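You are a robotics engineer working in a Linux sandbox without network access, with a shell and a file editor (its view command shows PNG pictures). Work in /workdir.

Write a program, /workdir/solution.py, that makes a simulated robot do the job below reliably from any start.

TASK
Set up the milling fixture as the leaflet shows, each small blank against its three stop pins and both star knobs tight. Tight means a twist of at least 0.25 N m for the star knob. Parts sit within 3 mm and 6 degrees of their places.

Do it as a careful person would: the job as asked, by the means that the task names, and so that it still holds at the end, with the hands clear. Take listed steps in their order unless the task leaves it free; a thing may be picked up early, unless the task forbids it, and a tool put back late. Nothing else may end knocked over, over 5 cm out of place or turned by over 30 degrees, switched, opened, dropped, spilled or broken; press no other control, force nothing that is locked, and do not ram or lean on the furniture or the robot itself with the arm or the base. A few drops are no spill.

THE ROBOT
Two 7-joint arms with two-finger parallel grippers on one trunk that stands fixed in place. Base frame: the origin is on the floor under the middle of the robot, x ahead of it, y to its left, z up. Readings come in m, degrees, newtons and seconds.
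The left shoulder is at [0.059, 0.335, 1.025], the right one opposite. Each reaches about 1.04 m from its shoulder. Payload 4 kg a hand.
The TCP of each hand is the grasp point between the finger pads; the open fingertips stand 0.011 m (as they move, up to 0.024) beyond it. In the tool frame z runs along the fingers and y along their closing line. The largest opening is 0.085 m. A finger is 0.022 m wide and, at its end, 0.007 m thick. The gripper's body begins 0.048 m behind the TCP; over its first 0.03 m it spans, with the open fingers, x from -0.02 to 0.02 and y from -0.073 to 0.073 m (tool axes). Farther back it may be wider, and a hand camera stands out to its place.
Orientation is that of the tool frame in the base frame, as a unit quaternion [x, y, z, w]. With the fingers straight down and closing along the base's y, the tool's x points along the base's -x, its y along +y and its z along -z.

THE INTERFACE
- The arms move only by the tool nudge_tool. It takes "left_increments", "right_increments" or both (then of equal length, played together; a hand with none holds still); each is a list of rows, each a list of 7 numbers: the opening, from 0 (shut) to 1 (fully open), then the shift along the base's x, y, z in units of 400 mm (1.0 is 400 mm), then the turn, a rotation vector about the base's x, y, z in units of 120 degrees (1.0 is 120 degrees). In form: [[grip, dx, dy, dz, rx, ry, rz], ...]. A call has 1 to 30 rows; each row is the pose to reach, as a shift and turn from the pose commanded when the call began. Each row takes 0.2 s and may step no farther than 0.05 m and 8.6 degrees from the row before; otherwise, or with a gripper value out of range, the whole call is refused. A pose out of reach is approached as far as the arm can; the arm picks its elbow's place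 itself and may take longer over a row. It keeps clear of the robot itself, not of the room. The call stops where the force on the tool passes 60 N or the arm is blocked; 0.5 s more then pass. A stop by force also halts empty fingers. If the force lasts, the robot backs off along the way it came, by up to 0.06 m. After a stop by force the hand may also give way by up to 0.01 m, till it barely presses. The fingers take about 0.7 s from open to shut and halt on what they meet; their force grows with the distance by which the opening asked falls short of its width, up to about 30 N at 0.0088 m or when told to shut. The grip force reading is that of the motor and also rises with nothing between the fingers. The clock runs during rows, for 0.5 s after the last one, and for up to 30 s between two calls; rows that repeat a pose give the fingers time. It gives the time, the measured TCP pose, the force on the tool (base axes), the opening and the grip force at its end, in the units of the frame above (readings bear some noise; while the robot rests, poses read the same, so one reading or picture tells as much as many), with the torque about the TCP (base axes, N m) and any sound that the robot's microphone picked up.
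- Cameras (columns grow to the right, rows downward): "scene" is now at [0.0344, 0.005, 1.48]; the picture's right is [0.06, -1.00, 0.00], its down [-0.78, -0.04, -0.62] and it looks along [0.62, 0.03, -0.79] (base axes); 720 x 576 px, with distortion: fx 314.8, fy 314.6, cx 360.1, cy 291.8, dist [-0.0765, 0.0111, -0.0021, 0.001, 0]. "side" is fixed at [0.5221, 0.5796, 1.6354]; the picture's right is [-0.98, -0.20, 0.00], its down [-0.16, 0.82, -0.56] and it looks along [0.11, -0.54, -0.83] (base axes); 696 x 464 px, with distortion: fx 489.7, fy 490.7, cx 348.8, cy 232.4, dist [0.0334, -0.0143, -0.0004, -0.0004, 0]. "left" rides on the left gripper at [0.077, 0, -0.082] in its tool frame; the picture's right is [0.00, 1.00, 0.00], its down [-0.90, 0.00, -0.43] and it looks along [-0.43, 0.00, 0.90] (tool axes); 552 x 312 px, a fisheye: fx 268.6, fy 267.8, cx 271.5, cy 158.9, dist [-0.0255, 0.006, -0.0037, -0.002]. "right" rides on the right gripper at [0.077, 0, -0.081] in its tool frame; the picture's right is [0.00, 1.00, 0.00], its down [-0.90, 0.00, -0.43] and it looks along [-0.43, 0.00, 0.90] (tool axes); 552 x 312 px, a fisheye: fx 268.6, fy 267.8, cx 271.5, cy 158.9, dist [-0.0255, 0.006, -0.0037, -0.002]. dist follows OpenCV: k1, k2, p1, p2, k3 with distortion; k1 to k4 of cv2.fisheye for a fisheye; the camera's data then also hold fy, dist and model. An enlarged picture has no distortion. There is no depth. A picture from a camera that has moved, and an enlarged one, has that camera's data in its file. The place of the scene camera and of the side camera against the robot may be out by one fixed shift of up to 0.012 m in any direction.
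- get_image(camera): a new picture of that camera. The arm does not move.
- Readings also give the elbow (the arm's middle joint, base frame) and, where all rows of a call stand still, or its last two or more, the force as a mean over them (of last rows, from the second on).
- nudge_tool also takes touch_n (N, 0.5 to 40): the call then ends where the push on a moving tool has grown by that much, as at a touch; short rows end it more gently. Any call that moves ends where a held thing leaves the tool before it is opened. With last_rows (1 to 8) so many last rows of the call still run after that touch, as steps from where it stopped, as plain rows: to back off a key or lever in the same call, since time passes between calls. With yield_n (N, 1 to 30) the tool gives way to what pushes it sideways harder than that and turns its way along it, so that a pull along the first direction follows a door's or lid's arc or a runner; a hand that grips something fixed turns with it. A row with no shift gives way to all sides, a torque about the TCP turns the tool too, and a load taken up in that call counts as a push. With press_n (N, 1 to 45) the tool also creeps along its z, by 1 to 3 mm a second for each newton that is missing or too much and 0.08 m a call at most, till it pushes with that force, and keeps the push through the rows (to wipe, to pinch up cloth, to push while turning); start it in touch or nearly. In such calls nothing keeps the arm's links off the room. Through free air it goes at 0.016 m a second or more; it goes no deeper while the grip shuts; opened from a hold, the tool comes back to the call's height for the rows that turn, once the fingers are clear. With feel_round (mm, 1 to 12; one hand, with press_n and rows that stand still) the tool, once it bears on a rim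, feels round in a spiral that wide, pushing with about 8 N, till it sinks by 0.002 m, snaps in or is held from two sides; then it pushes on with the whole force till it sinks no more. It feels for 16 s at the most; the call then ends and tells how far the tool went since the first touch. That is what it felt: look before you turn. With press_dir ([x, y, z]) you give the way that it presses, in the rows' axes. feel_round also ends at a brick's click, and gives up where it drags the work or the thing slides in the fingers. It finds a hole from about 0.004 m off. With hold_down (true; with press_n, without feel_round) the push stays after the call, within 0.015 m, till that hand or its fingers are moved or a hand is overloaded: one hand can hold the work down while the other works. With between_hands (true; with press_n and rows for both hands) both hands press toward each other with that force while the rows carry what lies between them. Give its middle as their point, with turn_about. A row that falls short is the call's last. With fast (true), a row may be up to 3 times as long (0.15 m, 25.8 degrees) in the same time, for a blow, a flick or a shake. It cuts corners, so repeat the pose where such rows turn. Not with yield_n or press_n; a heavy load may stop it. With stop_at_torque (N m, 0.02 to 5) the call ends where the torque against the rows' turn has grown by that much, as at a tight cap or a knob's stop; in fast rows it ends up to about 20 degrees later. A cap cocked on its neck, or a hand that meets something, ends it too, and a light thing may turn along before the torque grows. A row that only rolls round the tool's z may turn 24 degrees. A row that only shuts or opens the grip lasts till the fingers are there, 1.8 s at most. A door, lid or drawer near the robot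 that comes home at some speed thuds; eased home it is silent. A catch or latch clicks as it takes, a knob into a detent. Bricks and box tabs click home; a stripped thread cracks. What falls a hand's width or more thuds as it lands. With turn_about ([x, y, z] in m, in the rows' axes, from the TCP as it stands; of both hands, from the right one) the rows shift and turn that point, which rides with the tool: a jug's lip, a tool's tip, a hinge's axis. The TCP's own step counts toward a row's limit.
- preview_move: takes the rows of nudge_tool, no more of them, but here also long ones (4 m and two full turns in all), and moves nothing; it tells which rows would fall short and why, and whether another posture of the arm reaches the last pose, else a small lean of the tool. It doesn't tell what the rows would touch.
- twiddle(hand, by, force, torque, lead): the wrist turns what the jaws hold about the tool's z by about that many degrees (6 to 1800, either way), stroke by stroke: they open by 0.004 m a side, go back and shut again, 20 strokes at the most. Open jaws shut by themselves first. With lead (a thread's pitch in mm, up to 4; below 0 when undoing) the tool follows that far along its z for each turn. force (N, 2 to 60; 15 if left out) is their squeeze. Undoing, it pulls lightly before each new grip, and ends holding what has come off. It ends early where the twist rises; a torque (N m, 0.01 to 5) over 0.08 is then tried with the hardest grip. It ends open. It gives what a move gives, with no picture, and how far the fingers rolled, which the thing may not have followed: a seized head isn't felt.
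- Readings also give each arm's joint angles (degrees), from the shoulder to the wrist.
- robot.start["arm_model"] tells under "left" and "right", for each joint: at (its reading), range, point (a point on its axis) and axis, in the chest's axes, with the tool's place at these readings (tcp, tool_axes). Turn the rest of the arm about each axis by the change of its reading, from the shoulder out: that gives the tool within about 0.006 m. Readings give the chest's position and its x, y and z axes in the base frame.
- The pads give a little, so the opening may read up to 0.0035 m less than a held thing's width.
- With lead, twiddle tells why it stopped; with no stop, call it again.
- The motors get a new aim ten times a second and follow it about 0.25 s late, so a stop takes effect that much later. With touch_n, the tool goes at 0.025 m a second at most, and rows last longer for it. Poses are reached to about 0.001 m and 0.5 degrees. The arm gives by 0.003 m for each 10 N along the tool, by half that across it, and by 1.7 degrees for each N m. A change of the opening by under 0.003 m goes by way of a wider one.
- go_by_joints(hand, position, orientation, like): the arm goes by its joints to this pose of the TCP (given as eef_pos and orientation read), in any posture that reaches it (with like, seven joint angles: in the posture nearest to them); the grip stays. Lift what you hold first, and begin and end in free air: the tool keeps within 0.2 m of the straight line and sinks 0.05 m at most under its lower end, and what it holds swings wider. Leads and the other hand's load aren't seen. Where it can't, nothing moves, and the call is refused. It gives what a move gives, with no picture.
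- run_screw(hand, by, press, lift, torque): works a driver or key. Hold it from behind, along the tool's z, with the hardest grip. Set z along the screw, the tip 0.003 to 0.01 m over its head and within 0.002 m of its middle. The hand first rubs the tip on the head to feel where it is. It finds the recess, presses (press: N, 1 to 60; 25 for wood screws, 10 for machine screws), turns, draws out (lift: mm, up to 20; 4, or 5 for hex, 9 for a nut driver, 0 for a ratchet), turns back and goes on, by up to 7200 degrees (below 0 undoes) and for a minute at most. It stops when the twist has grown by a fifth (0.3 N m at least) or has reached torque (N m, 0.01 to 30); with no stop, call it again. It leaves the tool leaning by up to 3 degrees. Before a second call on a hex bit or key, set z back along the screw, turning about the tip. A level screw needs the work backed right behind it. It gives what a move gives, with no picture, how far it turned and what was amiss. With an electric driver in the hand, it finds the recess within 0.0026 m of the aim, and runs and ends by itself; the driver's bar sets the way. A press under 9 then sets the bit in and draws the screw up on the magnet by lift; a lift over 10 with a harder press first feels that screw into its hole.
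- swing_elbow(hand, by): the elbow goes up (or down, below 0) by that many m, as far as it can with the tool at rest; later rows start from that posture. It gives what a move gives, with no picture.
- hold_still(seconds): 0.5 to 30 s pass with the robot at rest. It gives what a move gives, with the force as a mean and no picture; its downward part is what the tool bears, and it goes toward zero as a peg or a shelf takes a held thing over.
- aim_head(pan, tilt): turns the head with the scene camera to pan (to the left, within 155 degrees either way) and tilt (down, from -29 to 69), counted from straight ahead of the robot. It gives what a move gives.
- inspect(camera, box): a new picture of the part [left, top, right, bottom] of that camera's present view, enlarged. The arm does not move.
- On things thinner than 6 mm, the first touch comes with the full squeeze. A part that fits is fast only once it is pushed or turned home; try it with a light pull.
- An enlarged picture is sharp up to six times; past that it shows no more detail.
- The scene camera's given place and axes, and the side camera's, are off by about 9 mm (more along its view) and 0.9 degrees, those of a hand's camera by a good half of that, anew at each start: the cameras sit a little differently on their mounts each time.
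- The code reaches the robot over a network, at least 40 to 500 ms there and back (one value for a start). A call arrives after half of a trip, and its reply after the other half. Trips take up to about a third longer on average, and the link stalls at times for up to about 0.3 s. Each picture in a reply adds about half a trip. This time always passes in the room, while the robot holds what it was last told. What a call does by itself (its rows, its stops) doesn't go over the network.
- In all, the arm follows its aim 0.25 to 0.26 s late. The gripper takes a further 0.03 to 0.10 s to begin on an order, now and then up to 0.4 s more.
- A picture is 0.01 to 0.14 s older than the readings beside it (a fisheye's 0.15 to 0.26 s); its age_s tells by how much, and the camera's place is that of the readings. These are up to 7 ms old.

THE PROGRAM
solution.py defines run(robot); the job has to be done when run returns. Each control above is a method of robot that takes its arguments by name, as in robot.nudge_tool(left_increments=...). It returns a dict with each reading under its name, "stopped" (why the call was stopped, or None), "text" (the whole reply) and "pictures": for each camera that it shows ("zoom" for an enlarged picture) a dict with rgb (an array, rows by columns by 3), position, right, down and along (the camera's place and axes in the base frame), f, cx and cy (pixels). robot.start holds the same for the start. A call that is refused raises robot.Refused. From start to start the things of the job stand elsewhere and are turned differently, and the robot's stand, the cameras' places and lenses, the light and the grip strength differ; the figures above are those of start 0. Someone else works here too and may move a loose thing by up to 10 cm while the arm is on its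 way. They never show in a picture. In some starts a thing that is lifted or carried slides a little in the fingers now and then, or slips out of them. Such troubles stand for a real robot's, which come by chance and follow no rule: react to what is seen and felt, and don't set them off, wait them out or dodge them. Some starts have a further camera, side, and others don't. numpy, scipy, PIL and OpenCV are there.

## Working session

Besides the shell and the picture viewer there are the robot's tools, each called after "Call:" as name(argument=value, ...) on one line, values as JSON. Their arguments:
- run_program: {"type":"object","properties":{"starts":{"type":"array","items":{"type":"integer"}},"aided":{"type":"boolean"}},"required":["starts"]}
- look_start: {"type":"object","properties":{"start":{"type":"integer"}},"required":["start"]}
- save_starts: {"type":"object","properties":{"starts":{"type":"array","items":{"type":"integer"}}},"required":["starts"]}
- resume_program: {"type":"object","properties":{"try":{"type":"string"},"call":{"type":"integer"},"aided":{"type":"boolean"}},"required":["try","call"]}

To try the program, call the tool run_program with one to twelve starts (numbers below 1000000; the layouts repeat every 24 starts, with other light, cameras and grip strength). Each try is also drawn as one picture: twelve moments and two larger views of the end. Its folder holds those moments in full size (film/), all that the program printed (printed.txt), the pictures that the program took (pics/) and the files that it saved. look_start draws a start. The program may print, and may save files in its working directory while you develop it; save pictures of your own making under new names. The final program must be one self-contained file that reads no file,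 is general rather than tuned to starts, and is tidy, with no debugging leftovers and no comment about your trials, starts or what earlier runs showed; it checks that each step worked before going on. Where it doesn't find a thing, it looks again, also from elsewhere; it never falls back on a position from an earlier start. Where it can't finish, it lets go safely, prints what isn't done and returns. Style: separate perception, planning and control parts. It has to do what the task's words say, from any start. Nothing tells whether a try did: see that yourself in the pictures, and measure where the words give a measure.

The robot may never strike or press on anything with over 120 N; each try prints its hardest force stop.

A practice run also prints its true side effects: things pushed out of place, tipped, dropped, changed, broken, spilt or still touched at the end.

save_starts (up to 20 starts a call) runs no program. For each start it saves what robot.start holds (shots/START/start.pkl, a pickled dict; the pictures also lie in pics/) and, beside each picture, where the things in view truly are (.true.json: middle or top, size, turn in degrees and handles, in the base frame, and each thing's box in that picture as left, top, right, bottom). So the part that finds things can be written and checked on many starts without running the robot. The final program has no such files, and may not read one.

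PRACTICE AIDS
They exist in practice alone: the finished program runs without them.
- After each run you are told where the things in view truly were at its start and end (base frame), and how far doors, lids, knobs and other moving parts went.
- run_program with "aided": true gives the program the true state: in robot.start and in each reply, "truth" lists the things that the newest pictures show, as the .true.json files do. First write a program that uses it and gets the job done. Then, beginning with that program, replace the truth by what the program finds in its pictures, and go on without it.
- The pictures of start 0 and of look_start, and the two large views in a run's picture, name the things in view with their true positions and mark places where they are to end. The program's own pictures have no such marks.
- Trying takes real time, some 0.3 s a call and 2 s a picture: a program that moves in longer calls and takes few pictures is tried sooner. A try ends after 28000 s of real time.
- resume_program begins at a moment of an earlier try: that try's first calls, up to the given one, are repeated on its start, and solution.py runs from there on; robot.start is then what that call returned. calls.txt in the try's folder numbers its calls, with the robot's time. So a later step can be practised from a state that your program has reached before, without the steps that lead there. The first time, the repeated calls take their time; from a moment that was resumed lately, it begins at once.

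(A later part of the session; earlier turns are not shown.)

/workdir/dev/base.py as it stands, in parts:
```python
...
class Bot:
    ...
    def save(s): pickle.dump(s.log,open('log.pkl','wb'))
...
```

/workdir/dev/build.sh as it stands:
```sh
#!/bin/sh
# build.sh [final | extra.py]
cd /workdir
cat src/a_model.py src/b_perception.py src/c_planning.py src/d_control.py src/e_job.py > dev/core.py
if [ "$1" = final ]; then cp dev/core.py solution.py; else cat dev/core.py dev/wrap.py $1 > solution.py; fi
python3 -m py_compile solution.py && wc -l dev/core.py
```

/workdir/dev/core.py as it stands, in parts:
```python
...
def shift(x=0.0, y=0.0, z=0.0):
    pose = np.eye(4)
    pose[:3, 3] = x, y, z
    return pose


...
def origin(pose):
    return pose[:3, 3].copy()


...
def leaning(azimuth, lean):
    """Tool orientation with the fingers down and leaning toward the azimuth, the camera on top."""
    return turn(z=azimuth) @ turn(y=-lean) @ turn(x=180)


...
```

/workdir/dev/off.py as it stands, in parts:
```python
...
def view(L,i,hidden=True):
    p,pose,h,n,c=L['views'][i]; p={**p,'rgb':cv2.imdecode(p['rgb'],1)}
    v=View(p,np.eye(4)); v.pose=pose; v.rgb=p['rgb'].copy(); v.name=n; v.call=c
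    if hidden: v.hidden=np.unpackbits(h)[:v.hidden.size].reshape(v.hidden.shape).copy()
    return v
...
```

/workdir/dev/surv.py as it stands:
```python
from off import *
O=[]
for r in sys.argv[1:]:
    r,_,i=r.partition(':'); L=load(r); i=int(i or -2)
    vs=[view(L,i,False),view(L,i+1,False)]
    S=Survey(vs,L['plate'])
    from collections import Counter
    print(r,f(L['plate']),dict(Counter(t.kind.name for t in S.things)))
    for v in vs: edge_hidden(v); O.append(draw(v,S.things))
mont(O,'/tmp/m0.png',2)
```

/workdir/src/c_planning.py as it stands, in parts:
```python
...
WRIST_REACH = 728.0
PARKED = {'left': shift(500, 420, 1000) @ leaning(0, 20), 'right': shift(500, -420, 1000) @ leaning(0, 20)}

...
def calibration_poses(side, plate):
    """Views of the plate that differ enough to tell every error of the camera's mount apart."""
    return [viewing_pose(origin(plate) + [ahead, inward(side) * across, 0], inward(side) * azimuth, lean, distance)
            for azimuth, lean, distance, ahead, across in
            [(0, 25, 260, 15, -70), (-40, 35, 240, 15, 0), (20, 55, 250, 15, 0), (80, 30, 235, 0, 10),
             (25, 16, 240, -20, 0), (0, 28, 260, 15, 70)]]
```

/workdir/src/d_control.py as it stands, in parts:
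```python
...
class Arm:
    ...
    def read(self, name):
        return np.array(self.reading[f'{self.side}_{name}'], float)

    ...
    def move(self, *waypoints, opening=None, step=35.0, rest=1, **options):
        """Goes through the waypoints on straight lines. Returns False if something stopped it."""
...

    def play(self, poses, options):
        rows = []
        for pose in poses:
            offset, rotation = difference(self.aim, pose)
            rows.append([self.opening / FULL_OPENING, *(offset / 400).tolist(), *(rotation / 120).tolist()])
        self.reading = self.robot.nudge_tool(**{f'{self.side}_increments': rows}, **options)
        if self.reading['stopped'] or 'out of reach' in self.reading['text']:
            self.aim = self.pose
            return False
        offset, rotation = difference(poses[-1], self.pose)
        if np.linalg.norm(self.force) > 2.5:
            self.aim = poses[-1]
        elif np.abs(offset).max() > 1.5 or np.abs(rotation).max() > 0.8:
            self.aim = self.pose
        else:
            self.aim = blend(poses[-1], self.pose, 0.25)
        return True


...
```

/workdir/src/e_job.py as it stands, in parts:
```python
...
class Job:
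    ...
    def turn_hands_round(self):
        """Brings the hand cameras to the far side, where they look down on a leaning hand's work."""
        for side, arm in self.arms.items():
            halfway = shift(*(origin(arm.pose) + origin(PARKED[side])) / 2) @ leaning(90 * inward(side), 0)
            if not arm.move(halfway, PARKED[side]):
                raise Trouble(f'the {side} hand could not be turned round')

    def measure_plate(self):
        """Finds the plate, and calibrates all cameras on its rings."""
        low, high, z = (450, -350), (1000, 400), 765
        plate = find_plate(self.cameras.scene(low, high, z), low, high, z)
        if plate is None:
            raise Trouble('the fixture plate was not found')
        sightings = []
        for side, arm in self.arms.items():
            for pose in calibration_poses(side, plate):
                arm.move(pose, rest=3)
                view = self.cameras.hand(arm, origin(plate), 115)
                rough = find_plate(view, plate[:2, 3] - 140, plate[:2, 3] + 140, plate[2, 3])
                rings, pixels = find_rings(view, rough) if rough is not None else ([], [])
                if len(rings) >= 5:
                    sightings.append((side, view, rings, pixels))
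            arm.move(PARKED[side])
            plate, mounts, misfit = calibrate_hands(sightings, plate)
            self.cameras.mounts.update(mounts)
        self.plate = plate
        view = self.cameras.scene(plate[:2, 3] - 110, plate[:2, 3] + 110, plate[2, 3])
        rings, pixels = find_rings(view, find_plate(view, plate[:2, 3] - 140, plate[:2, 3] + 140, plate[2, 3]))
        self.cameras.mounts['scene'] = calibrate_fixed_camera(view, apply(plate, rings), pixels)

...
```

View /tmp/m0.png

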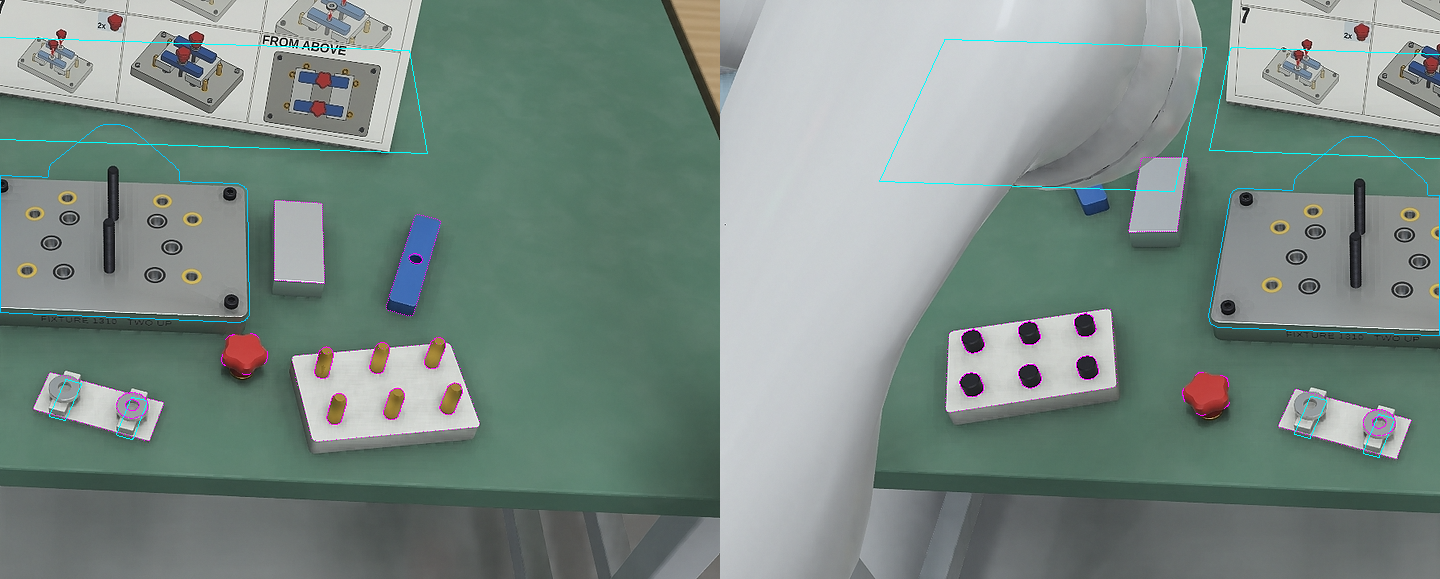

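```bash
cd /workdir; grep " q \[" runs/007_start0/trace.txt | sed 's/ d\[[^]]*\]//; s/F \[.*q/q/' | cut -c1-200
python3 - <<'E'
import re
def sub(fn,a,b):
    s=open(fn).read(); assert a in s,a; open(fn,'w').write(s.replace(a,b))
sub('src/c_planning.py',"PARKED = {'left': shift(500, 420, 1000) @ leaning(0, 20), 'right': shift(500, -420, 1000) @ leaning(0, 20)}",
"PARKED = {'left': shift(500, 450, 1000) @ leaning(15, 15), 'right': shift(500, -450, 1000) @ leaning(-15, 15)}\nPARKED_JOINTS = [-15.0, 13.0, 0.0, 102.0, 0.0, 50.0, 0.0]")
sub('src/d_control.py',"    def play(self, poses, options):",'''    def straighten(self):
        """At the parking place, brings a drifted elbow back up and out of the scene camera's view."""
        if np.abs(self.read('joint angles') - PARKED_JOINTS).max() > 15:
            pose = PARKED[self.side]
            try:
                self.reading = self.robot.go_by_joints(
                    hand=self.side, position=(origin(pose) / 1000).tolist(), like=PARKED_JOINTS,
                    orientation=Rotation.from_matrix(pose[:3, :3]).as_quat().tolist())
            except self.robot.Refused:
                self.reading = self.robot.swing_elbow(hand=self.side, by=0.2)
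            self.aim = self.pose

    def play(self, poses, options):''')
sub('src/e_job.py',"            arm.move(PARKED[side])\n","            arm.move(PARKED[side])\n            arm.straighten()\n")
sub('src/e_job.py',"could not be turned round')\n","could not be turned round')\n            arm.straighten()\n")
sub('src/c_planning.py',"(20, 55, 250, 15, 0)","(20, 45, 240, 25, 0)")
sub('src/c_planning.py',"(25, 16, 240, -20, 0)","(25, 10, 235, -40, 0)")
E
cat > dev/ed.py <<'E'
def sub(fn,a,b,n=1):
    fn=__import__('glob').glob(f'/workdir/src/{fn}_*.py')[0] if len(fn)==1 else fn
    s=open(fn).read(); assert s.count(a)>=1,('missing',a); assert n==0 or s.count(a)==n,('count',s.count(a),a); open(fn,'w').write(s.replace(a,b))
def between(fn,a,b,new):
    fn=__import__('glob').glob(f'/workdir/src/{fn}_*.py')[0] if len(fn)==1 else fn
    s=open(fn).read(); i=s.index(a); j=s.index(b,i+1) if b else len(s); open(fn,'w').write(s[:i]+new+s[j:])
E
dev/build.sh
```

```text
1 t5.4 l  n24 g85  <500.0 419.6 999.8 h0.0 t20.2> q [-7, 9, 9, 109, -10, 42, 22]  
2 t10.8 r  n24 g85  <499.7 -420.2 1000.1 h-0.0 t19.9> q [-15, 9, 0, 108, -8, 42, 20]  
4 t14.6 l  n15 g85  <734.2 117.8 918.4 h0.2 t24.8> q [27, 44, 12, 69, 0, 43, -20]  
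6 t17.2 l  n9 g85  <724.4 13.4 889.5 h40.0 t35.0> q [50, 65, 38, 40, 0, 69, -75]  
8 t20.6 l  n11 g85  <672.6 84.0 873.1 h-20.4 t54.9> q [46, 45, 34, 115, 22, -34, -39]  
10 t24.4 l  n11 g85  <744.1 82.4 889.6 h-80.1 t30.1> q [17, 60, 28, 47, 123, -75, -88]  
12 t27.3 l  n10 g85  <721.3 53.6 902.3 h-25.2 t16.2> q [41, 57, 51, 56, 131, -67, -153]  
14 t29.7 l  n7 g85  <725.2 -12.1 914.6 h-2.6 t26.8> q [59, 77, 101, 59, 93, -79, -175]  ['left hand out of reach, approached as far as the arm can: row 4 (row 4: joint 7 at its end (1 is at the should
16 t33.8 l  n16 g85  <499.3 420.5 999.2 h-0.5 t20.0> q [41, 52, 111, 110, 112, -89, -102]  
17 t37.6 r  n16 g85  <706.4 -31.1 918.2 h0.0 t25.0> q [32, 46, 5, 65, 10, 47, -35]  
19 t40.5 r  n9 g85  <696.5 74.1 890.7 h-40.2 t35.2> q [48, 74, 25, 14, 10, 87, -82]  
21 t45.0 r  n11 g85  <645.9 3.9 873.3 h19.7 t55.1> q [62, 48, 40, 111, 14, -27, -44]  
23 t49.2 r  n11 g85  <716.7 5.1 891.4 h79.8 t29.9> q [-3, 72, -73, 47, 47, 66, 41]  
25 t52.1 r  n10 g85  <694.1 34.6 902.6 h25.1 t16.0> q [14, 61, -50, 48, 49, 69, -26]  
27 t54.4 r  n7 g85  <698.4 109.4 917.4 h0.0 t28.1> q [30, 61, -38, 43, 58, 67, -62]  
29 t59.0 r  n18 g85  <499.8 -420.1 1001.0 h0.2 t20.0> q [-68, 24, -72, 107, 30, 47, -14]  
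809 dev/core.py
```

Call:
run_program(starts=[2,4,7,8,10,11], aided=true)

```text
start 2: the program ran to its end; ended at 74 s after 35 calls; force stops 0; side effects: none; picture: runs/008_start2/film.png
truly, at the start (base frame, m): rest button middle [0.577, 0.335, 0.759], turned -82.0 degrees; rest button middle [0.583, 0.29, 0.759], turned -82.0 degrees; rest button middle [0.59, 0.244, 0.759], turned -82.0 degrees; rest button middle [0.622, 0.342, 0.759], turned -82.0 degrees; rest button middle [0.629, 0.296, 0.759], turned -82.0 degrees; rest button middle [0.635, 0.251, 0.759], turned -82.0 degrees; stop pin middle [0.564, -0.178, 0.767], turned -76.0 degrees; stop pin middle [0.575, -0.223, 0.767], turned -76.0 degrees; stop pin middle [0.586, -0.268, 0.767], turned -76.0 degrees; stop pin middle [0.608, -0.167, 0.767], turned -76.0 degrees; stop pin middle [0.62, -0.212, 0.767], turned -76.0 degrees; stop pin middle [0.631, -0.256, 0.767], turned -76.0 degrees; small blank middle [0.772, 0.183, 0.75], turned -91.0 degrees; bridge clamp middle [0.766, 0.341, 0.747], turned 30.0 degrees; thick washer middle [0.553, 0.047, 0.754], turned -92.0 degrees; small blank middle [0.773, -0.157, 0.75], turned -105.0 degrees
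truly, at the end (base frame, m): rest button middle [0.577, 0.335, 0.759], turned -82.0 degrees; rest button middle [0.583, 0.29, 0.759], turned -82.0 degrees; rest button middle [0.59, 0.244, 0.759], turned -82.0 degrees; rest button middle [0.622, 0.342, 0.759], turned -82.0 degrees; rest button middle [0.629, 0.296, 0.759], turned -82.0 degrees; rest button middle [0.635, 0.251, 0.759], turned -82.0 degrees; stop pin middle [0.564, -0.178, 0.767], turned -76.0 degrees; stop pin middle [0.575, -0.223, 0.767], turned -76.0 degrees; stop pin middle [0.586, -0.268, 0.767], turned -76.0 degrees; stop pin middle [0.608, -0.167, 0.767], turned -76.0 degrees; stop pin middle [0.62, -0.212, 0.767], turned -76.0 degrees; stop pin middle [0.631, -0.256, 0.767], turned -76.0 degrees; small blank middle [0.772, 0.183, 0.75], turned -91.0 degrees; bridge clamp middle [0.766, 0.341, 0.747], turned 30.0 degrees; thick washer middle [0.553, 0.047, 0.754], turned -92.0 degrees; small blank middle [0.773, -0.157, 0.75], turned -105.0 degrees
real 58s cpu 7s

start 4: the program ran to its end; ended at 77 s after 35 calls; force stops 0; side effects: none; picture: runs/008_start4/film.png
truly, at the start (base frame, m): rest button middle [0.583, 0.341, 0.759], turned -105.0 degrees; rest button middle [0.571, 0.297, 0.759], turned -105.0 degrees; rest button middle [0.559, 0.253, 0.759], turned -105.0 degrees; rest button middle [0.628, 0.329, 0.759], turned -105.0 degrees; rest button middle [0.616, 0.285, 0.759], turned -105.0 degrees; rest button middle [0.603, 0.241, 0.759], turned -105.0 degrees; stop pin middle [0.561, -0.156, 0.767], turned -93.0 degrees; stop pin middle [0.558, -0.202, 0.767], turned -93.0 degrees; stop pin middle [0.556, -0.248, 0.767], turned -93.0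 degrees; stop pin middle [0.607, -0.158, 0.767], turned -93.0 degrees; stop pin middle [0.604, -0.204, 0.767], turned -93.0 degrees; stop pin middle [0.602, -0.25, 0.767], turned -93.0 degrees; small blank middle [0.738, 0.227, 0.75], turned -111.0 degrees; bridge clamp middle [0.822, 0.307, 0.747], turned 13.0 degrees; thick washer middle [0.546, 0.075, 0.754], turned -92.0 degrees; small blank middle [0.772, -0.156, 0.75], turned -100.0 degrees
truly, at the end (base frame, m): rest button middle [0.583, 0.341, 0.759], turned -105.0 degrees; rest button middle [0.571, 0.297, 0.759], turned -105.0 degrees; rest button middle [0.559, 0.253, 0.759], turned -105.0 degrees; rest button middle [0.628, 0.329, 0.759], turned -105.0 degrees; rest button middle [0.616, 0.285, 0.759], turned -105.0 degrees; rest button middle [0.603, 0.241, 0.759], turned -105.0 degrees; stop pin middle [0.561, -0.156, 0.767], turned -93.0 degrees; stop pin middle [0.558, -0.202, 0.767], turned -93.0 degrees; stop pin middle [0.556, -0.248, 0.767], turned -93.0 degrees; stop pin middle [0.607, -0.158, 0.767], turned -93.0 degrees; stop pin middle [0.604, -0.204, 0.767], turned -93.0 degrees; stop pin middle [0.602, -0.25, 0.767], turned -93.0 degrees; small blank middle [0.738, 0.227, 0.75], turned -111.0 degrees; bridge clamp middle [0.822, 0.307, 0.747], turned 13.0 degrees; thick washer middle [0.546, 0.075, 0.754], turned -92.0 degrees; small blank middle [0.772, -0.156, 0.75], turned -100.0 degrees
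real 72s cpu 7s

start 7: the program ran to its end; ended at 75 s after 34 calls; force stops 0; side effects: none; picture: runs/008_start7/film.png
truly, at the start (base frame, m): rest button middle [0.642, 0.379, 0.759], turned -93.0 degrees; rest button middle [0.639, 0.333, 0.759], turned -93.0 degrees; rest button middle [0.637, 0.288, 0.759], turned -93.0 degrees; rest button middle [0.688, 0.377, 0.759], turned -93.0 degrees; rest button middle [0.685, 0.331, 0.759], turned -93.0 degrees; rest button middle [0.683, 0.285, 0.759], turned -93.0 degrees; stop pin middle [0.581, -0.16, 0.767], turned -99.0 degrees; stop pin middle [0.574, -0.205, 0.767], turned -99.0 degrees; stop pin middle [0.566, -0.251, 0.767], turned -99.0 degrees; stop pin middle [0.626, -0.167, 0.767], turned -99.0 degrees; stop pin middle [0.619, -0.213, 0.767], turned -99.0 degrees; stop pin middle [0.612, -0.258, 0.767], turned -99.0 degrees; small blank middle [0.888, 0.214, 0.75], turned -126.0 degrees; bridge clamp middle [0.855, 0.343, 0.747], turned -14.0 degrees; thick washer middle [0.595, 0.059, 0.754], turned -121.0 degrees; small blank middle [0.719, -0.162, 0.75], turned -87.0 degrees
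truly, at the end (base frame, m): rest button middle [0.642, 0.379, 0.759], turned -93.0 degrees; rest button middle [0.639, 0.333, 0.759], turned -93.0 degrees; rest button middle [0.637, 0.288, 0.759], turned -93.0 degrees; rest button middle [0.688, 0.377, 0.759], turned -93.0 degrees; rest button middle [0.685, 0.331, 0.759], turned -93.0 degrees; rest button middle [0.683, 0.285, 0.759], turned -93.0 degrees; stop pin middle [0.581, -0.16, 0.767], turned -99.0 degrees; stop pin middle [0.574, -0.205, 0.767], turned -99.0 degrees; stop pin middle [0.566, -0.251, 0.767], turned -99.0 degrees; stop pin middle [0.626, -0.167, 0.767], turned -99.0 degrees; stop pin middle [0.619, -0.213, 0.767], turned -99.0 degrees; stop pin middle [0.612, -0.258, 0.767], turned -99.0 degrees; small blank middle [0.888, 0.214, 0.75], turned -126.0 degrees; bridge clamp middle [0.855, 0.343, 0.747], turned -14.0 degrees; thick washer middle [0.595, 0.059, 0.754], turned -121.0 degrees; small blank middle [0.719, -0.162, 0.75], turned -87.0 degrees
real 57s cpu 7s

start 8: the program ran to its end; ended at 82 s after 36 calls; force stops 0; side effects: none; picture: runs/008_start8/film.png
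truly, at the start (base frame, m): rest button middle [0.592, 0.301, 0.759], turned -74.0 degrees; rest button middle [0.605, 0.256, 0.759], turned -74.0 degrees; rest button middle [0.618, 0.212, 0.759], turned -74.0 degrees; rest button middle [0.637, 0.313, 0.759], turned -74.0 degrees; rest button middle [0.649, 0.269, 0.759], turned -74.0 degrees; rest button middle [0.662, 0.225, 0.759], turned -74.0 degrees; stop pin middle [0.565, -0.168, 0.767], turned -74.0 degrees; stop pin middle [0.578, -0.212, 0.767], turned -74.0 degrees; stop pin middle [0.591, -0.256, 0.767], turned -74.0 degrees; stop pin middle [0.609, -0.155, 0.767], turned -74.0 degrees; stop pin middle [0.622, -0.199, 0.767], turned -74.0 degrees; stop pin middle [0.636, -0.243, 0.767], turned -74.0 degrees; small blank middle [0.762, 0.237, 0.75], turned -92.0 degrees; bridge clamp middle [0.76, 0.34, 0.747], turned -31.0 degrees; thick washer middle [0.57, 0.044, 0.754], turned -90.0 degrees; small blank middle [0.787, -0.151, 0.75], turned -110.0 degrees
truly, at the end (base frame, m): rest button middle [0.592, 0.301, 0.759], turned -74.0 degrees; rest button middle [0.605, 0.256, 0.759], turned -74.0 degrees; rest button middle [0.618, 0.212, 0.759], turned -74.0 degrees; rest button middle [0.637, 0.313, 0.759], turned -74.0 degrees; rest button middle [0.649, 0.269, 0.759], turned -74.0 degrees; rest button middle [0.662, 0.225, 0.759], turned -74.0 degrees; stop pin middle [0.565, -0.168, 0.767], turned -74.0 degrees; stop pin middle [0.578, -0.212, 0.767], turned -74.0 degrees; stop pin middle [0.591, -0.256, 0.767], turned -74.0 degrees; stop pin middle [0.609, -0.155, 0.767], turned -74.0 degrees; stop pin middle [0.622, -0.199, 0.767], turned -74.0 degrees; stop pin middle [0.636, -0.243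, 0.767], turned -74.0 degrees; small blank middle [0.762, 0.237, 0.75], turned -92.0 degrees; bridge clamp middle [0.76, 0.34, 0.747], turned -31.0 degrees; thick washer middle [0.57, 0.044, 0.754], turned -90.0 degrees; small blank middle [0.787, -0.151, 0.75], turned -110.0 degrees
real 68s cpu 7s

start 10: the program ran to its end; ended at 69 s after 34 calls; force stops 0; side effects: none; picture: runs/008_start10/film.png
truly, at the start (base frame, m): rest button middle [0.598, 0.349, 0.759], turned -115.0 degrees; rest button middle [0.578, 0.307, 0.759], turned -115.0 degrees; rest button middle [0.558, 0.266, 0.759], turned -115.0 degrees; rest button middle [0.639, 0.329, 0.759], turned -115.0 degrees; rest button middle [0.62, 0.287, 0.759], turned -115.0 degrees; rest button middle [0.6, 0.246, 0.759], turned -115.0 degrees; stop pin middle [0.577, -0.188, 0.767], turned -82.0 degrees; stop pin middle [0.583, -0.233, 0.767], turned -82.0 degrees; stop pin middle [0.589, -0.279, 0.767], turned -82.0 degrees; stop pin middle [0.622, -0.182, 0.767], turned -82.0 degrees; stop pin middle [0.629, -0.227, 0.767], turned -82.0 degrees; stop pin middle [0.635, -0.273, 0.767], turned -82.0 degrees; small blank middle [0.778, 0.249, 0.75], turned -100.0 degrees; bridge clamp middle [0.791, 0.354, 0.747], turned 24.0 degrees; thick washer middle [0.619, 0.056, 0.754], turned -88.0 degrees; small blank middle [0.766, -0.124, 0.75], turned -119.0 degrees
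truly, at the end (base frame, m): rest button middle [0.598, 0.349, 0.759], turned -115.0 degrees; rest button middle [0.578, 0.307, 0.759], turned -115.0 degrees; rest button middle [0.558, 0.266, 0.759], turned -115.0 degrees; rest button middle [0.639, 0.329, 0.759], turned -115.0 degrees; rest button middle [0.62, 0.287, 0.759], turned -115.0 degrees; rest button middle [0.6, 0.246, 0.759], turned -115.0 degrees; stop pin middle [0.577, -0.188, 0.767], turned -82.0 degrees; stop pin middle [0.583, -0.233, 0.767], turned -82.0 degrees; stop pin middle [0.589, -0.279, 0.767], turned -82.0 degrees; stop pin middle [0.622, -0.182, 0.767], turned -82.0 degrees; stop pin middle [0.629, -0.227, 0.767], turned -82.0 degrees; stop pin middle [0.635, -0.273, 0.767], turned -82.0 degrees; small blank middle [0.778, 0.249, 0.75], turned -100.0 degrees; bridge clamp middle [0.791, 0.354, 0.747], turned 24.0 degrees; thick washer middle [0.619, 0.056, 0.754], turned -88.0 degrees; small blank middle [0.766, -0.124, 0.75], turned -119.0 degrees
real 65s cpu 8s

start 11: the program ran to its end; ended at 84 s after 36 calls; force stops 0; side effects: none; picture: runs/008_start11/film.png
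truly, at the start (base frame, m): rest button middle [0.556, 0.334, 0.759], turned -81.0 degrees; rest button middle [0.562, 0.288, 0.759], turned -81.0 degrees; rest button middle [0.569, 0.243, 0.759], turned -81.0 degrees; rest button middle [0.601, 0.34, 0.759], turned -81.0 degrees; rest button middle [0.608, 0.295, 0.759], turned -81.0 degrees; rest button middle [0.615, 0.249, 0.759], turned -81.0 degrees; stop pin middle [0.597, -0.183, 0.767], turned -63.0 degrees; stop pin middle [0.618, -0.224, 0.767], turned -63.0 degrees; stop pin middle [0.639, -0.265, 0.767], turned -63.0 degrees; stop pin middle [0.638, -0.162, 0.767], turned -63.0 degrees; stop pin middle [0.659, -0.203, 0.767], turned -63.0 degrees; stop pin middle [0.68, -0.244, 0.767], turned -63.0 degrees; small blank middle [0.729, 0.21, 0.75], turned -95.0 degrees; bridge clamp middle [0.725, 0.294, 0.747], turned 3.0 degrees; thick washer middle [0.543, 0.074, 0.754], turned -91.0 degrees; small blank middle [0.825, -0.162, 0.75], turned -90.0 degrees
truly, at the end (base frame, m): rest button middle [0.556, 0.334, 0.759], turned -81.0 degrees; rest button middle [0.562, 0.288, 0.759], turned -81.0 degrees; rest button middle [0.569, 0.243, 0.759], turned -81.0 degrees; rest button middle [0.601, 0.34, 0.759], turned -81.0 degrees; rest button middle [0.608, 0.295, 0.759], turned -81.0 degrees; rest button middle [0.615, 0.249, 0.759], turned -81.0 degrees; stop pin middle [0.597, -0.183, 0.767], turned -63.0 degrees; stop pin middle [0.618, -0.224, 0.767], turned -63.0 degrees; stop pin middle [0.639, -0.265, 0.767], turned -63.0 degrees; stop pin middle [0.638, -0.162, 0.767], turned -63.0 degrees; stop pin middle [0.659, -0.203, 0.767], turned -63.0 degrees; stop pin middle [0.68, -0.244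, 0.767], turned -63.0 degrees; small blank middle [0.729, 0.21, 0.75], turned -95.0 degrees; bridge clamp middle [0.725, 0.294, 0.747], turned 3.0 degrees; thick washer middle [0.543, 0.074, 0.754], turned -91.0 degrees; small blank middle [0.825, -0.162, 0.75], turned -90.0 degrees
real 73s cpu 8s
```

```bash
cd /workdir; ls runs; for r in runs/00[89]* runs/01*; do echo $r; grep "calibrate_hands \[\|calibrate_fixed\|Error\|STOP\|reach" $r/trace.txt | cut -c1-260; done; grep go_by runs/008*/trace.txt | cut -c1-20,160-400; python3 dev/surv.py 8 9 10 11 12 13;  python3 -c "
from PIL import Image; i=Image.open('/tmp/m0.png'); w,h=i.size; W=Image.new('RGB',(2*w,h//2)); W.paste(i.crop((0,0,w,h//2)),(0,0)); W.paste(i.crop((0,h//2,w,h)),(w,0)); W.resize((2000,int(h/2*1000/w))).save('/tmp/m0.png')"
```

```text
002_start0
003_start0
004_start0
005_start0
006_start0
007_start0
008_start10
008_start11
008_start2
008_start4
008_start7
008_start8
runs/008_start10
  = calibrate_hands [12] <725.2 39.1 765.1 h-0.0 t0.0> -> (<725.4 39.5 764.9 h-0.1 t0.0>, {'left': '<-1.4 0.9 -5.5 h-0.1 t0.3>', 'right': '<3.0 -3.5 1.0 h0.0 t0.6>'}, 0.13) 0.1s
  = calibrate_fixed_camera view13 arr(12, 3) arr(12, 2) -> <5.7 -7.6 2.1 h-0.4 t0.6> 0.0s
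runs/008_start11
  = calibrate_hands [12] <724.7 40.9 765.7 h0.1 t0.0> -> (<724.7 40.5 765.7 h0.1 t0.0>, {'left': '<0.5 1.6 -6.1 h0.0 t0.4>', 'right': '<-5.2 -5.2 -7.1 h-0.3 t0.1>'}, 0.15) 0.1s
  = calibrate_fixed_camera view13 arr(12, 3) arr(12, 2) -> <-10.2 -0.8 4.5 h0.2 t0.3> 0.0s
runs/008_start2
  = calibrate_hands [12] <724.8 40.5 765.2 h0.0 t0.0> -> (<724.6 40.2 764.9 h0.0 t0.0>, {'left': '<-2.6 4.1 -4.6 h0.3 t0.5>', 'right': '<0.1 -1.9 4.6 h0.3 t0.1>'}, 0.12) 0.1s
  = calibrate_fixed_camera view13 arr(12, 3) arr(12, 2) -> <-3.8 1.5 -5.7 h-0.0 t0.5> 0.0s
runs/008_start4
15 t33.2 l  n7 g85 d[ 13.3 -69.3  18.8]  <693.0 -22.4 915.0 h-2.5 t26.6> F [-1.   0.5 -0.2] T [-0.05, -0.07, 0.02] w85.3/0 q [64, 73, 94, 65, 101, -74, -175]  ['left hand out of reach, approached as far as the arm can: row 4 (row 4: joint 7 at its end (1 is at
  = calibrate_hands [12] <724.7 40.6 765.1 h0.0 t0.0> -> (<724.7 39.9 765.5 h0.0 t0.0>, {'left': '<6.6 -4.9 -0.5 h0.1 t0.1>', 'right': '<-3.0 -1.5 -1.1 h0.1 t0.4>'}, 0.13) 0.0s
  = calibrate_fixed_camera view13 arr(12, 3) arr(12, 2) -> <3.8 0.5 -2.2 h-0.6 t0.2> 0.0s
runs/008_start7
  = calibrate_hands [12] <724.9 40.8 765.4 h-0.0 t0.0> -> (<724.9 40.3 765.2 h-0.0 t0.0>, {'left': '<4.1 -1.1 5.6 h0.5 t0.2>', 'right': '<2.9 1.1 1.6 h-0.1 t0.2>'}, 0.15) 0.0s
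  = calibrate_fixed_camera view13 arr(12, 3) arr(12, 2) -> <2.6 2.6 -16.4 h-0.1 t1.0> 0.0s
runs/008_start8
  = calibrate_hands [12] <726.3 40.2 765.6 h0.1 t0.0> -> (<725.9 40.5 765.1 h0.1 t0.0>, {'left': '<-2.7 -2.1 3.6 h0.0 t0.4>', 'right': '<3.2 4.9 3.7 h-0.5 t0.5>'}, 0.12) 0.0s
  = calibrate_fixed_camera view13 arr(12, 3) arr(12, 2) -> <-10.0 -13.0 2.2 h-0.3 t0.5> 0.0s
runs/01*
runs/008_start10/tra.0], 'orientation': [0.9829629131445341, 0.12940952255126034, 0.12940952255126037, -0.01703708685546579]} <500.3 449.9 999.6 h15.0 t14.9> F [0.  0.1 0.7] T [-0.04, 0.01, 0.01] w85.4/0 q [-16, 12, 0, 102, 0, 49, 0]  
runs/008_start10/tra 0.0], 'orientation': [0.9829629131445341, -0.12940952255126037, 0.12940952255126037, 0.017037086855465913]} <500.3 -449.9 999.9 h-14.8 t14.9> F [1.1 1.4 0.2] T [-0.01, 0.02, 0.0] w85.1/0 q [-15, 12, 0, 102, 0, 49, 0]  
runs/008_start11/tra0], 'orientation': [0.9829629131445341, 0.12940952255126034, 0.12940952255126037, -0.01703708685546579]} <499.8 450.0 1000.0 h15.1 t15.2> F [-0.4 -0.8 -0.8] T [0.0, -0.02, 0.01] w85.0/0 q [-13, 12, 2, 103, -1, 49, 1]  
runs/008_start11/tra0.0], 'orientation': [0.9829629131445341, -0.12940952255126037, 0.12940952255126037, 0.017037086855465913]} <499.9 -449.9 1000.0 h-15.0 t14.7> F [-0.3 -0.7 -0.2] T [-0.03, -0.01, -0.01] w85.5/0 q [-14, 12, 0, 102, 0, 49, 0]  
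runs/008_start11/tra.0], 'orientation': [0.9829629131445341, 0.12940952255126034, 0.12940952255126037, -0.01703708685546579]} <500.2 450.4 1000.2 h14.9 t14.8> F [-0.9  0.4 -0.1] T [0.01, -0.07, 0.01] w85.0/0 q [-15, 12, 0, 102, 0, 49, 1]  
runs/008_start11/tra 0.0], 'orientation': [0.9829629131445341, -0.12940952255126037, 0.12940952255126037, 0.017037086855465913]} <499.8 -449.5 1000.3 h-14.8 t15.1> F [0.6 0.3 0.2] T [-0.02, 0.01, 0.01] w85.5/0 q [-15, 12, 0, 103, 0, 49, 0]  
runs/008_start2/trac, 'orientation': [0.9829629131445341, 0.12940952255126034, 0.12940952255126037, -0.01703708685546579]} <499.8 450.0 999.6 h15.0 t15.0> F [-0.6 -0.5 -0.2] T [0.0, -0.02, 0.01] w85.3/0 q [-16, 12, 0, 102, 0, 49, 0]  
runs/008_start2/trac0], 'orientation': [0.9829629131445341, 0.12940952255126034, 0.12940952255126037, -0.01703708685546579]} <499.6 449.6 999.9 h14.9 t15.0> F [ 0.4 -0.1  0.6] T [-0.01, 0.03, 0.0] w85.3/0 q [-15, 12, 0, 103, 0, 49, 0]  
runs/008_start2/trac0.0], 'orientation': [0.9829629131445341, -0.12940952255126037, 0.12940952255126037, 0.017037086855465913]} <499.6 -449.7 999.9 h-15.0 t15.0> F [-0.1 -0.8 -0.3] T [-0.01, 0.02, -0.02] w85.1/0 q [-15, 12, 0, 103, 0, 49, 0]  
runs/008_start4/trac, 'orientation': [0.9829629131445341, 0.12940952255126034, 0.12940952255126037, -0.01703708685546579]} <500.4 450.1 1000.0 h15.0 t15.1> F [ 0.  -0.3 -0.1] T [0.0, -0.03, 0.0] w85.3/0 q [-15, 12, 0, 103, 0, 49, 0]  
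runs/008_start4/trac0], 'orientation': [0.9829629131445341, 0.12940952255126034, 0.12940952255126037, -0.01703708685546579]} <500.3 450.2 1000.0 h15.0 t15.1> F [-0.3 -0.5 -0.2] T [0.01, -0.03, 0.02] w85.3/0 q [-13, 12, 2, 103, -1, 49, 1]  
runs/008_start4/trac0.0], 'orientation': [0.9829629131445341, -0.12940952255126037, 0.12940952255126037, 0.017037086855465913]} <499.7 -450.3 999.9 h-14.8 t15.1> F [-0.6  0.3 -0.2] T [0.0, -0.04, 0.0] w85.2/0 q [-14, 12, 0, 103, 0, 49, 0]  
runs/008_start7/trac0], 'orientation': [0.9829629131445341, 0.12940952255126034, 0.12940952255126037, -0.01703708685546579]} <499.9 450.2 1000.1 h14.9 t14.8> F [-0.3 -0.7 -0.6] T [-0.01, -0.04, 0.0] w85.3/0 q [-15, 12, 0, 102, 0, 49, 0]  
runs/008_start7/trac0.0], 'orientation': [0.9829629131445341, -0.12940952255126037, 0.12940952255126037, 0.017037086855465913]} <500.5 -449.7 999.6 h-15.0 t15.1> F [-0.6 -0.2  0.1] T [0.03, 0.0, 0.02] w85.1/0 q [-15, 12, 0, 103, 0, 49, 0]  
runs/008_start8/trac, 'orientation': [0.9829629131445341, 0.12940952255126034, 0.12940952255126037, -0.01703708685546579]} <499.6 449.7 1000.0 h15.0 t14.9> F [0.2 0.4 0. ] T [0.01, 0.01, 0.0] w85.1/0 q [-17, 12, -1, 102, 0, 49, 0]  
runs/008_start8/trac.0], 'orientation': [0.9829629131445341, -0.12940952255126037, 0.12940952255126037, 0.017037086855465913]} <500.1 -450.1 1000.2 h-14.9 t14.8> F [-1.   0.3 -0.2] T [-0.03, 0.01, 0.04] w85.5/0 q [-13, 12, 2, 102, 0, 49, 1]  
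runs/008_start8/trac0], 'orientation': [0.9829629131445341, 0.12940952255126034, 0.12940952255126037, -0.01703708685546579]} <500.0 449.7 1000.2 h14.8 t14.9> F [ 0.4 -0.8  0.5] T [0.0, 0.03, -0.01] w85.1/0 q [-15, 12, 0, 102, 0, 49, 0]  
runs/008_start8/trac0.0], 'orientation': [0.9829629131445341, -0.12940952255126037, 0.12940952255126037, 0.017037086855465913]} <500.1 -450.7 1000.1 h-15.1 t14.7> F [-0.3 -0.3  0.5] T [-0.01, -0.01, -0.03] w85.5/0 q [-16, 12, 0, 102, 0, 49, 0]  
8 <725.9 40.5 765.1 h0.1 t0.0> {'rack': 2, 'stop pin': 6, 'rest button': 6, 'star knob': 2, 'bridge clamp': 2, 'small blank': 2, 'washer tray': 1, 'rib of the washer tray': 2, 'backdrop': 1}grep: runs/01*/trace.txt: No such file or directory
Traceback (most recent call last):
  File "/workdir/dev/surv.py", line 4, in <module>
    r,_,i=r.partition(':'); L=load(r); i=int(i or -2)
                              ~~~~^^^
  File "/workdir/dev/off.py", line 7, in load
    d=glob.glob(f'/workdir/runs/{int(run):03d}_*')[0] if str(run).isdigit() else run
      ~~~~~~~~~~~~~~~~~~~~~~~~~~~~~~~~~~~~~~~~~~~~^^^
IndexError: list index out of range
```

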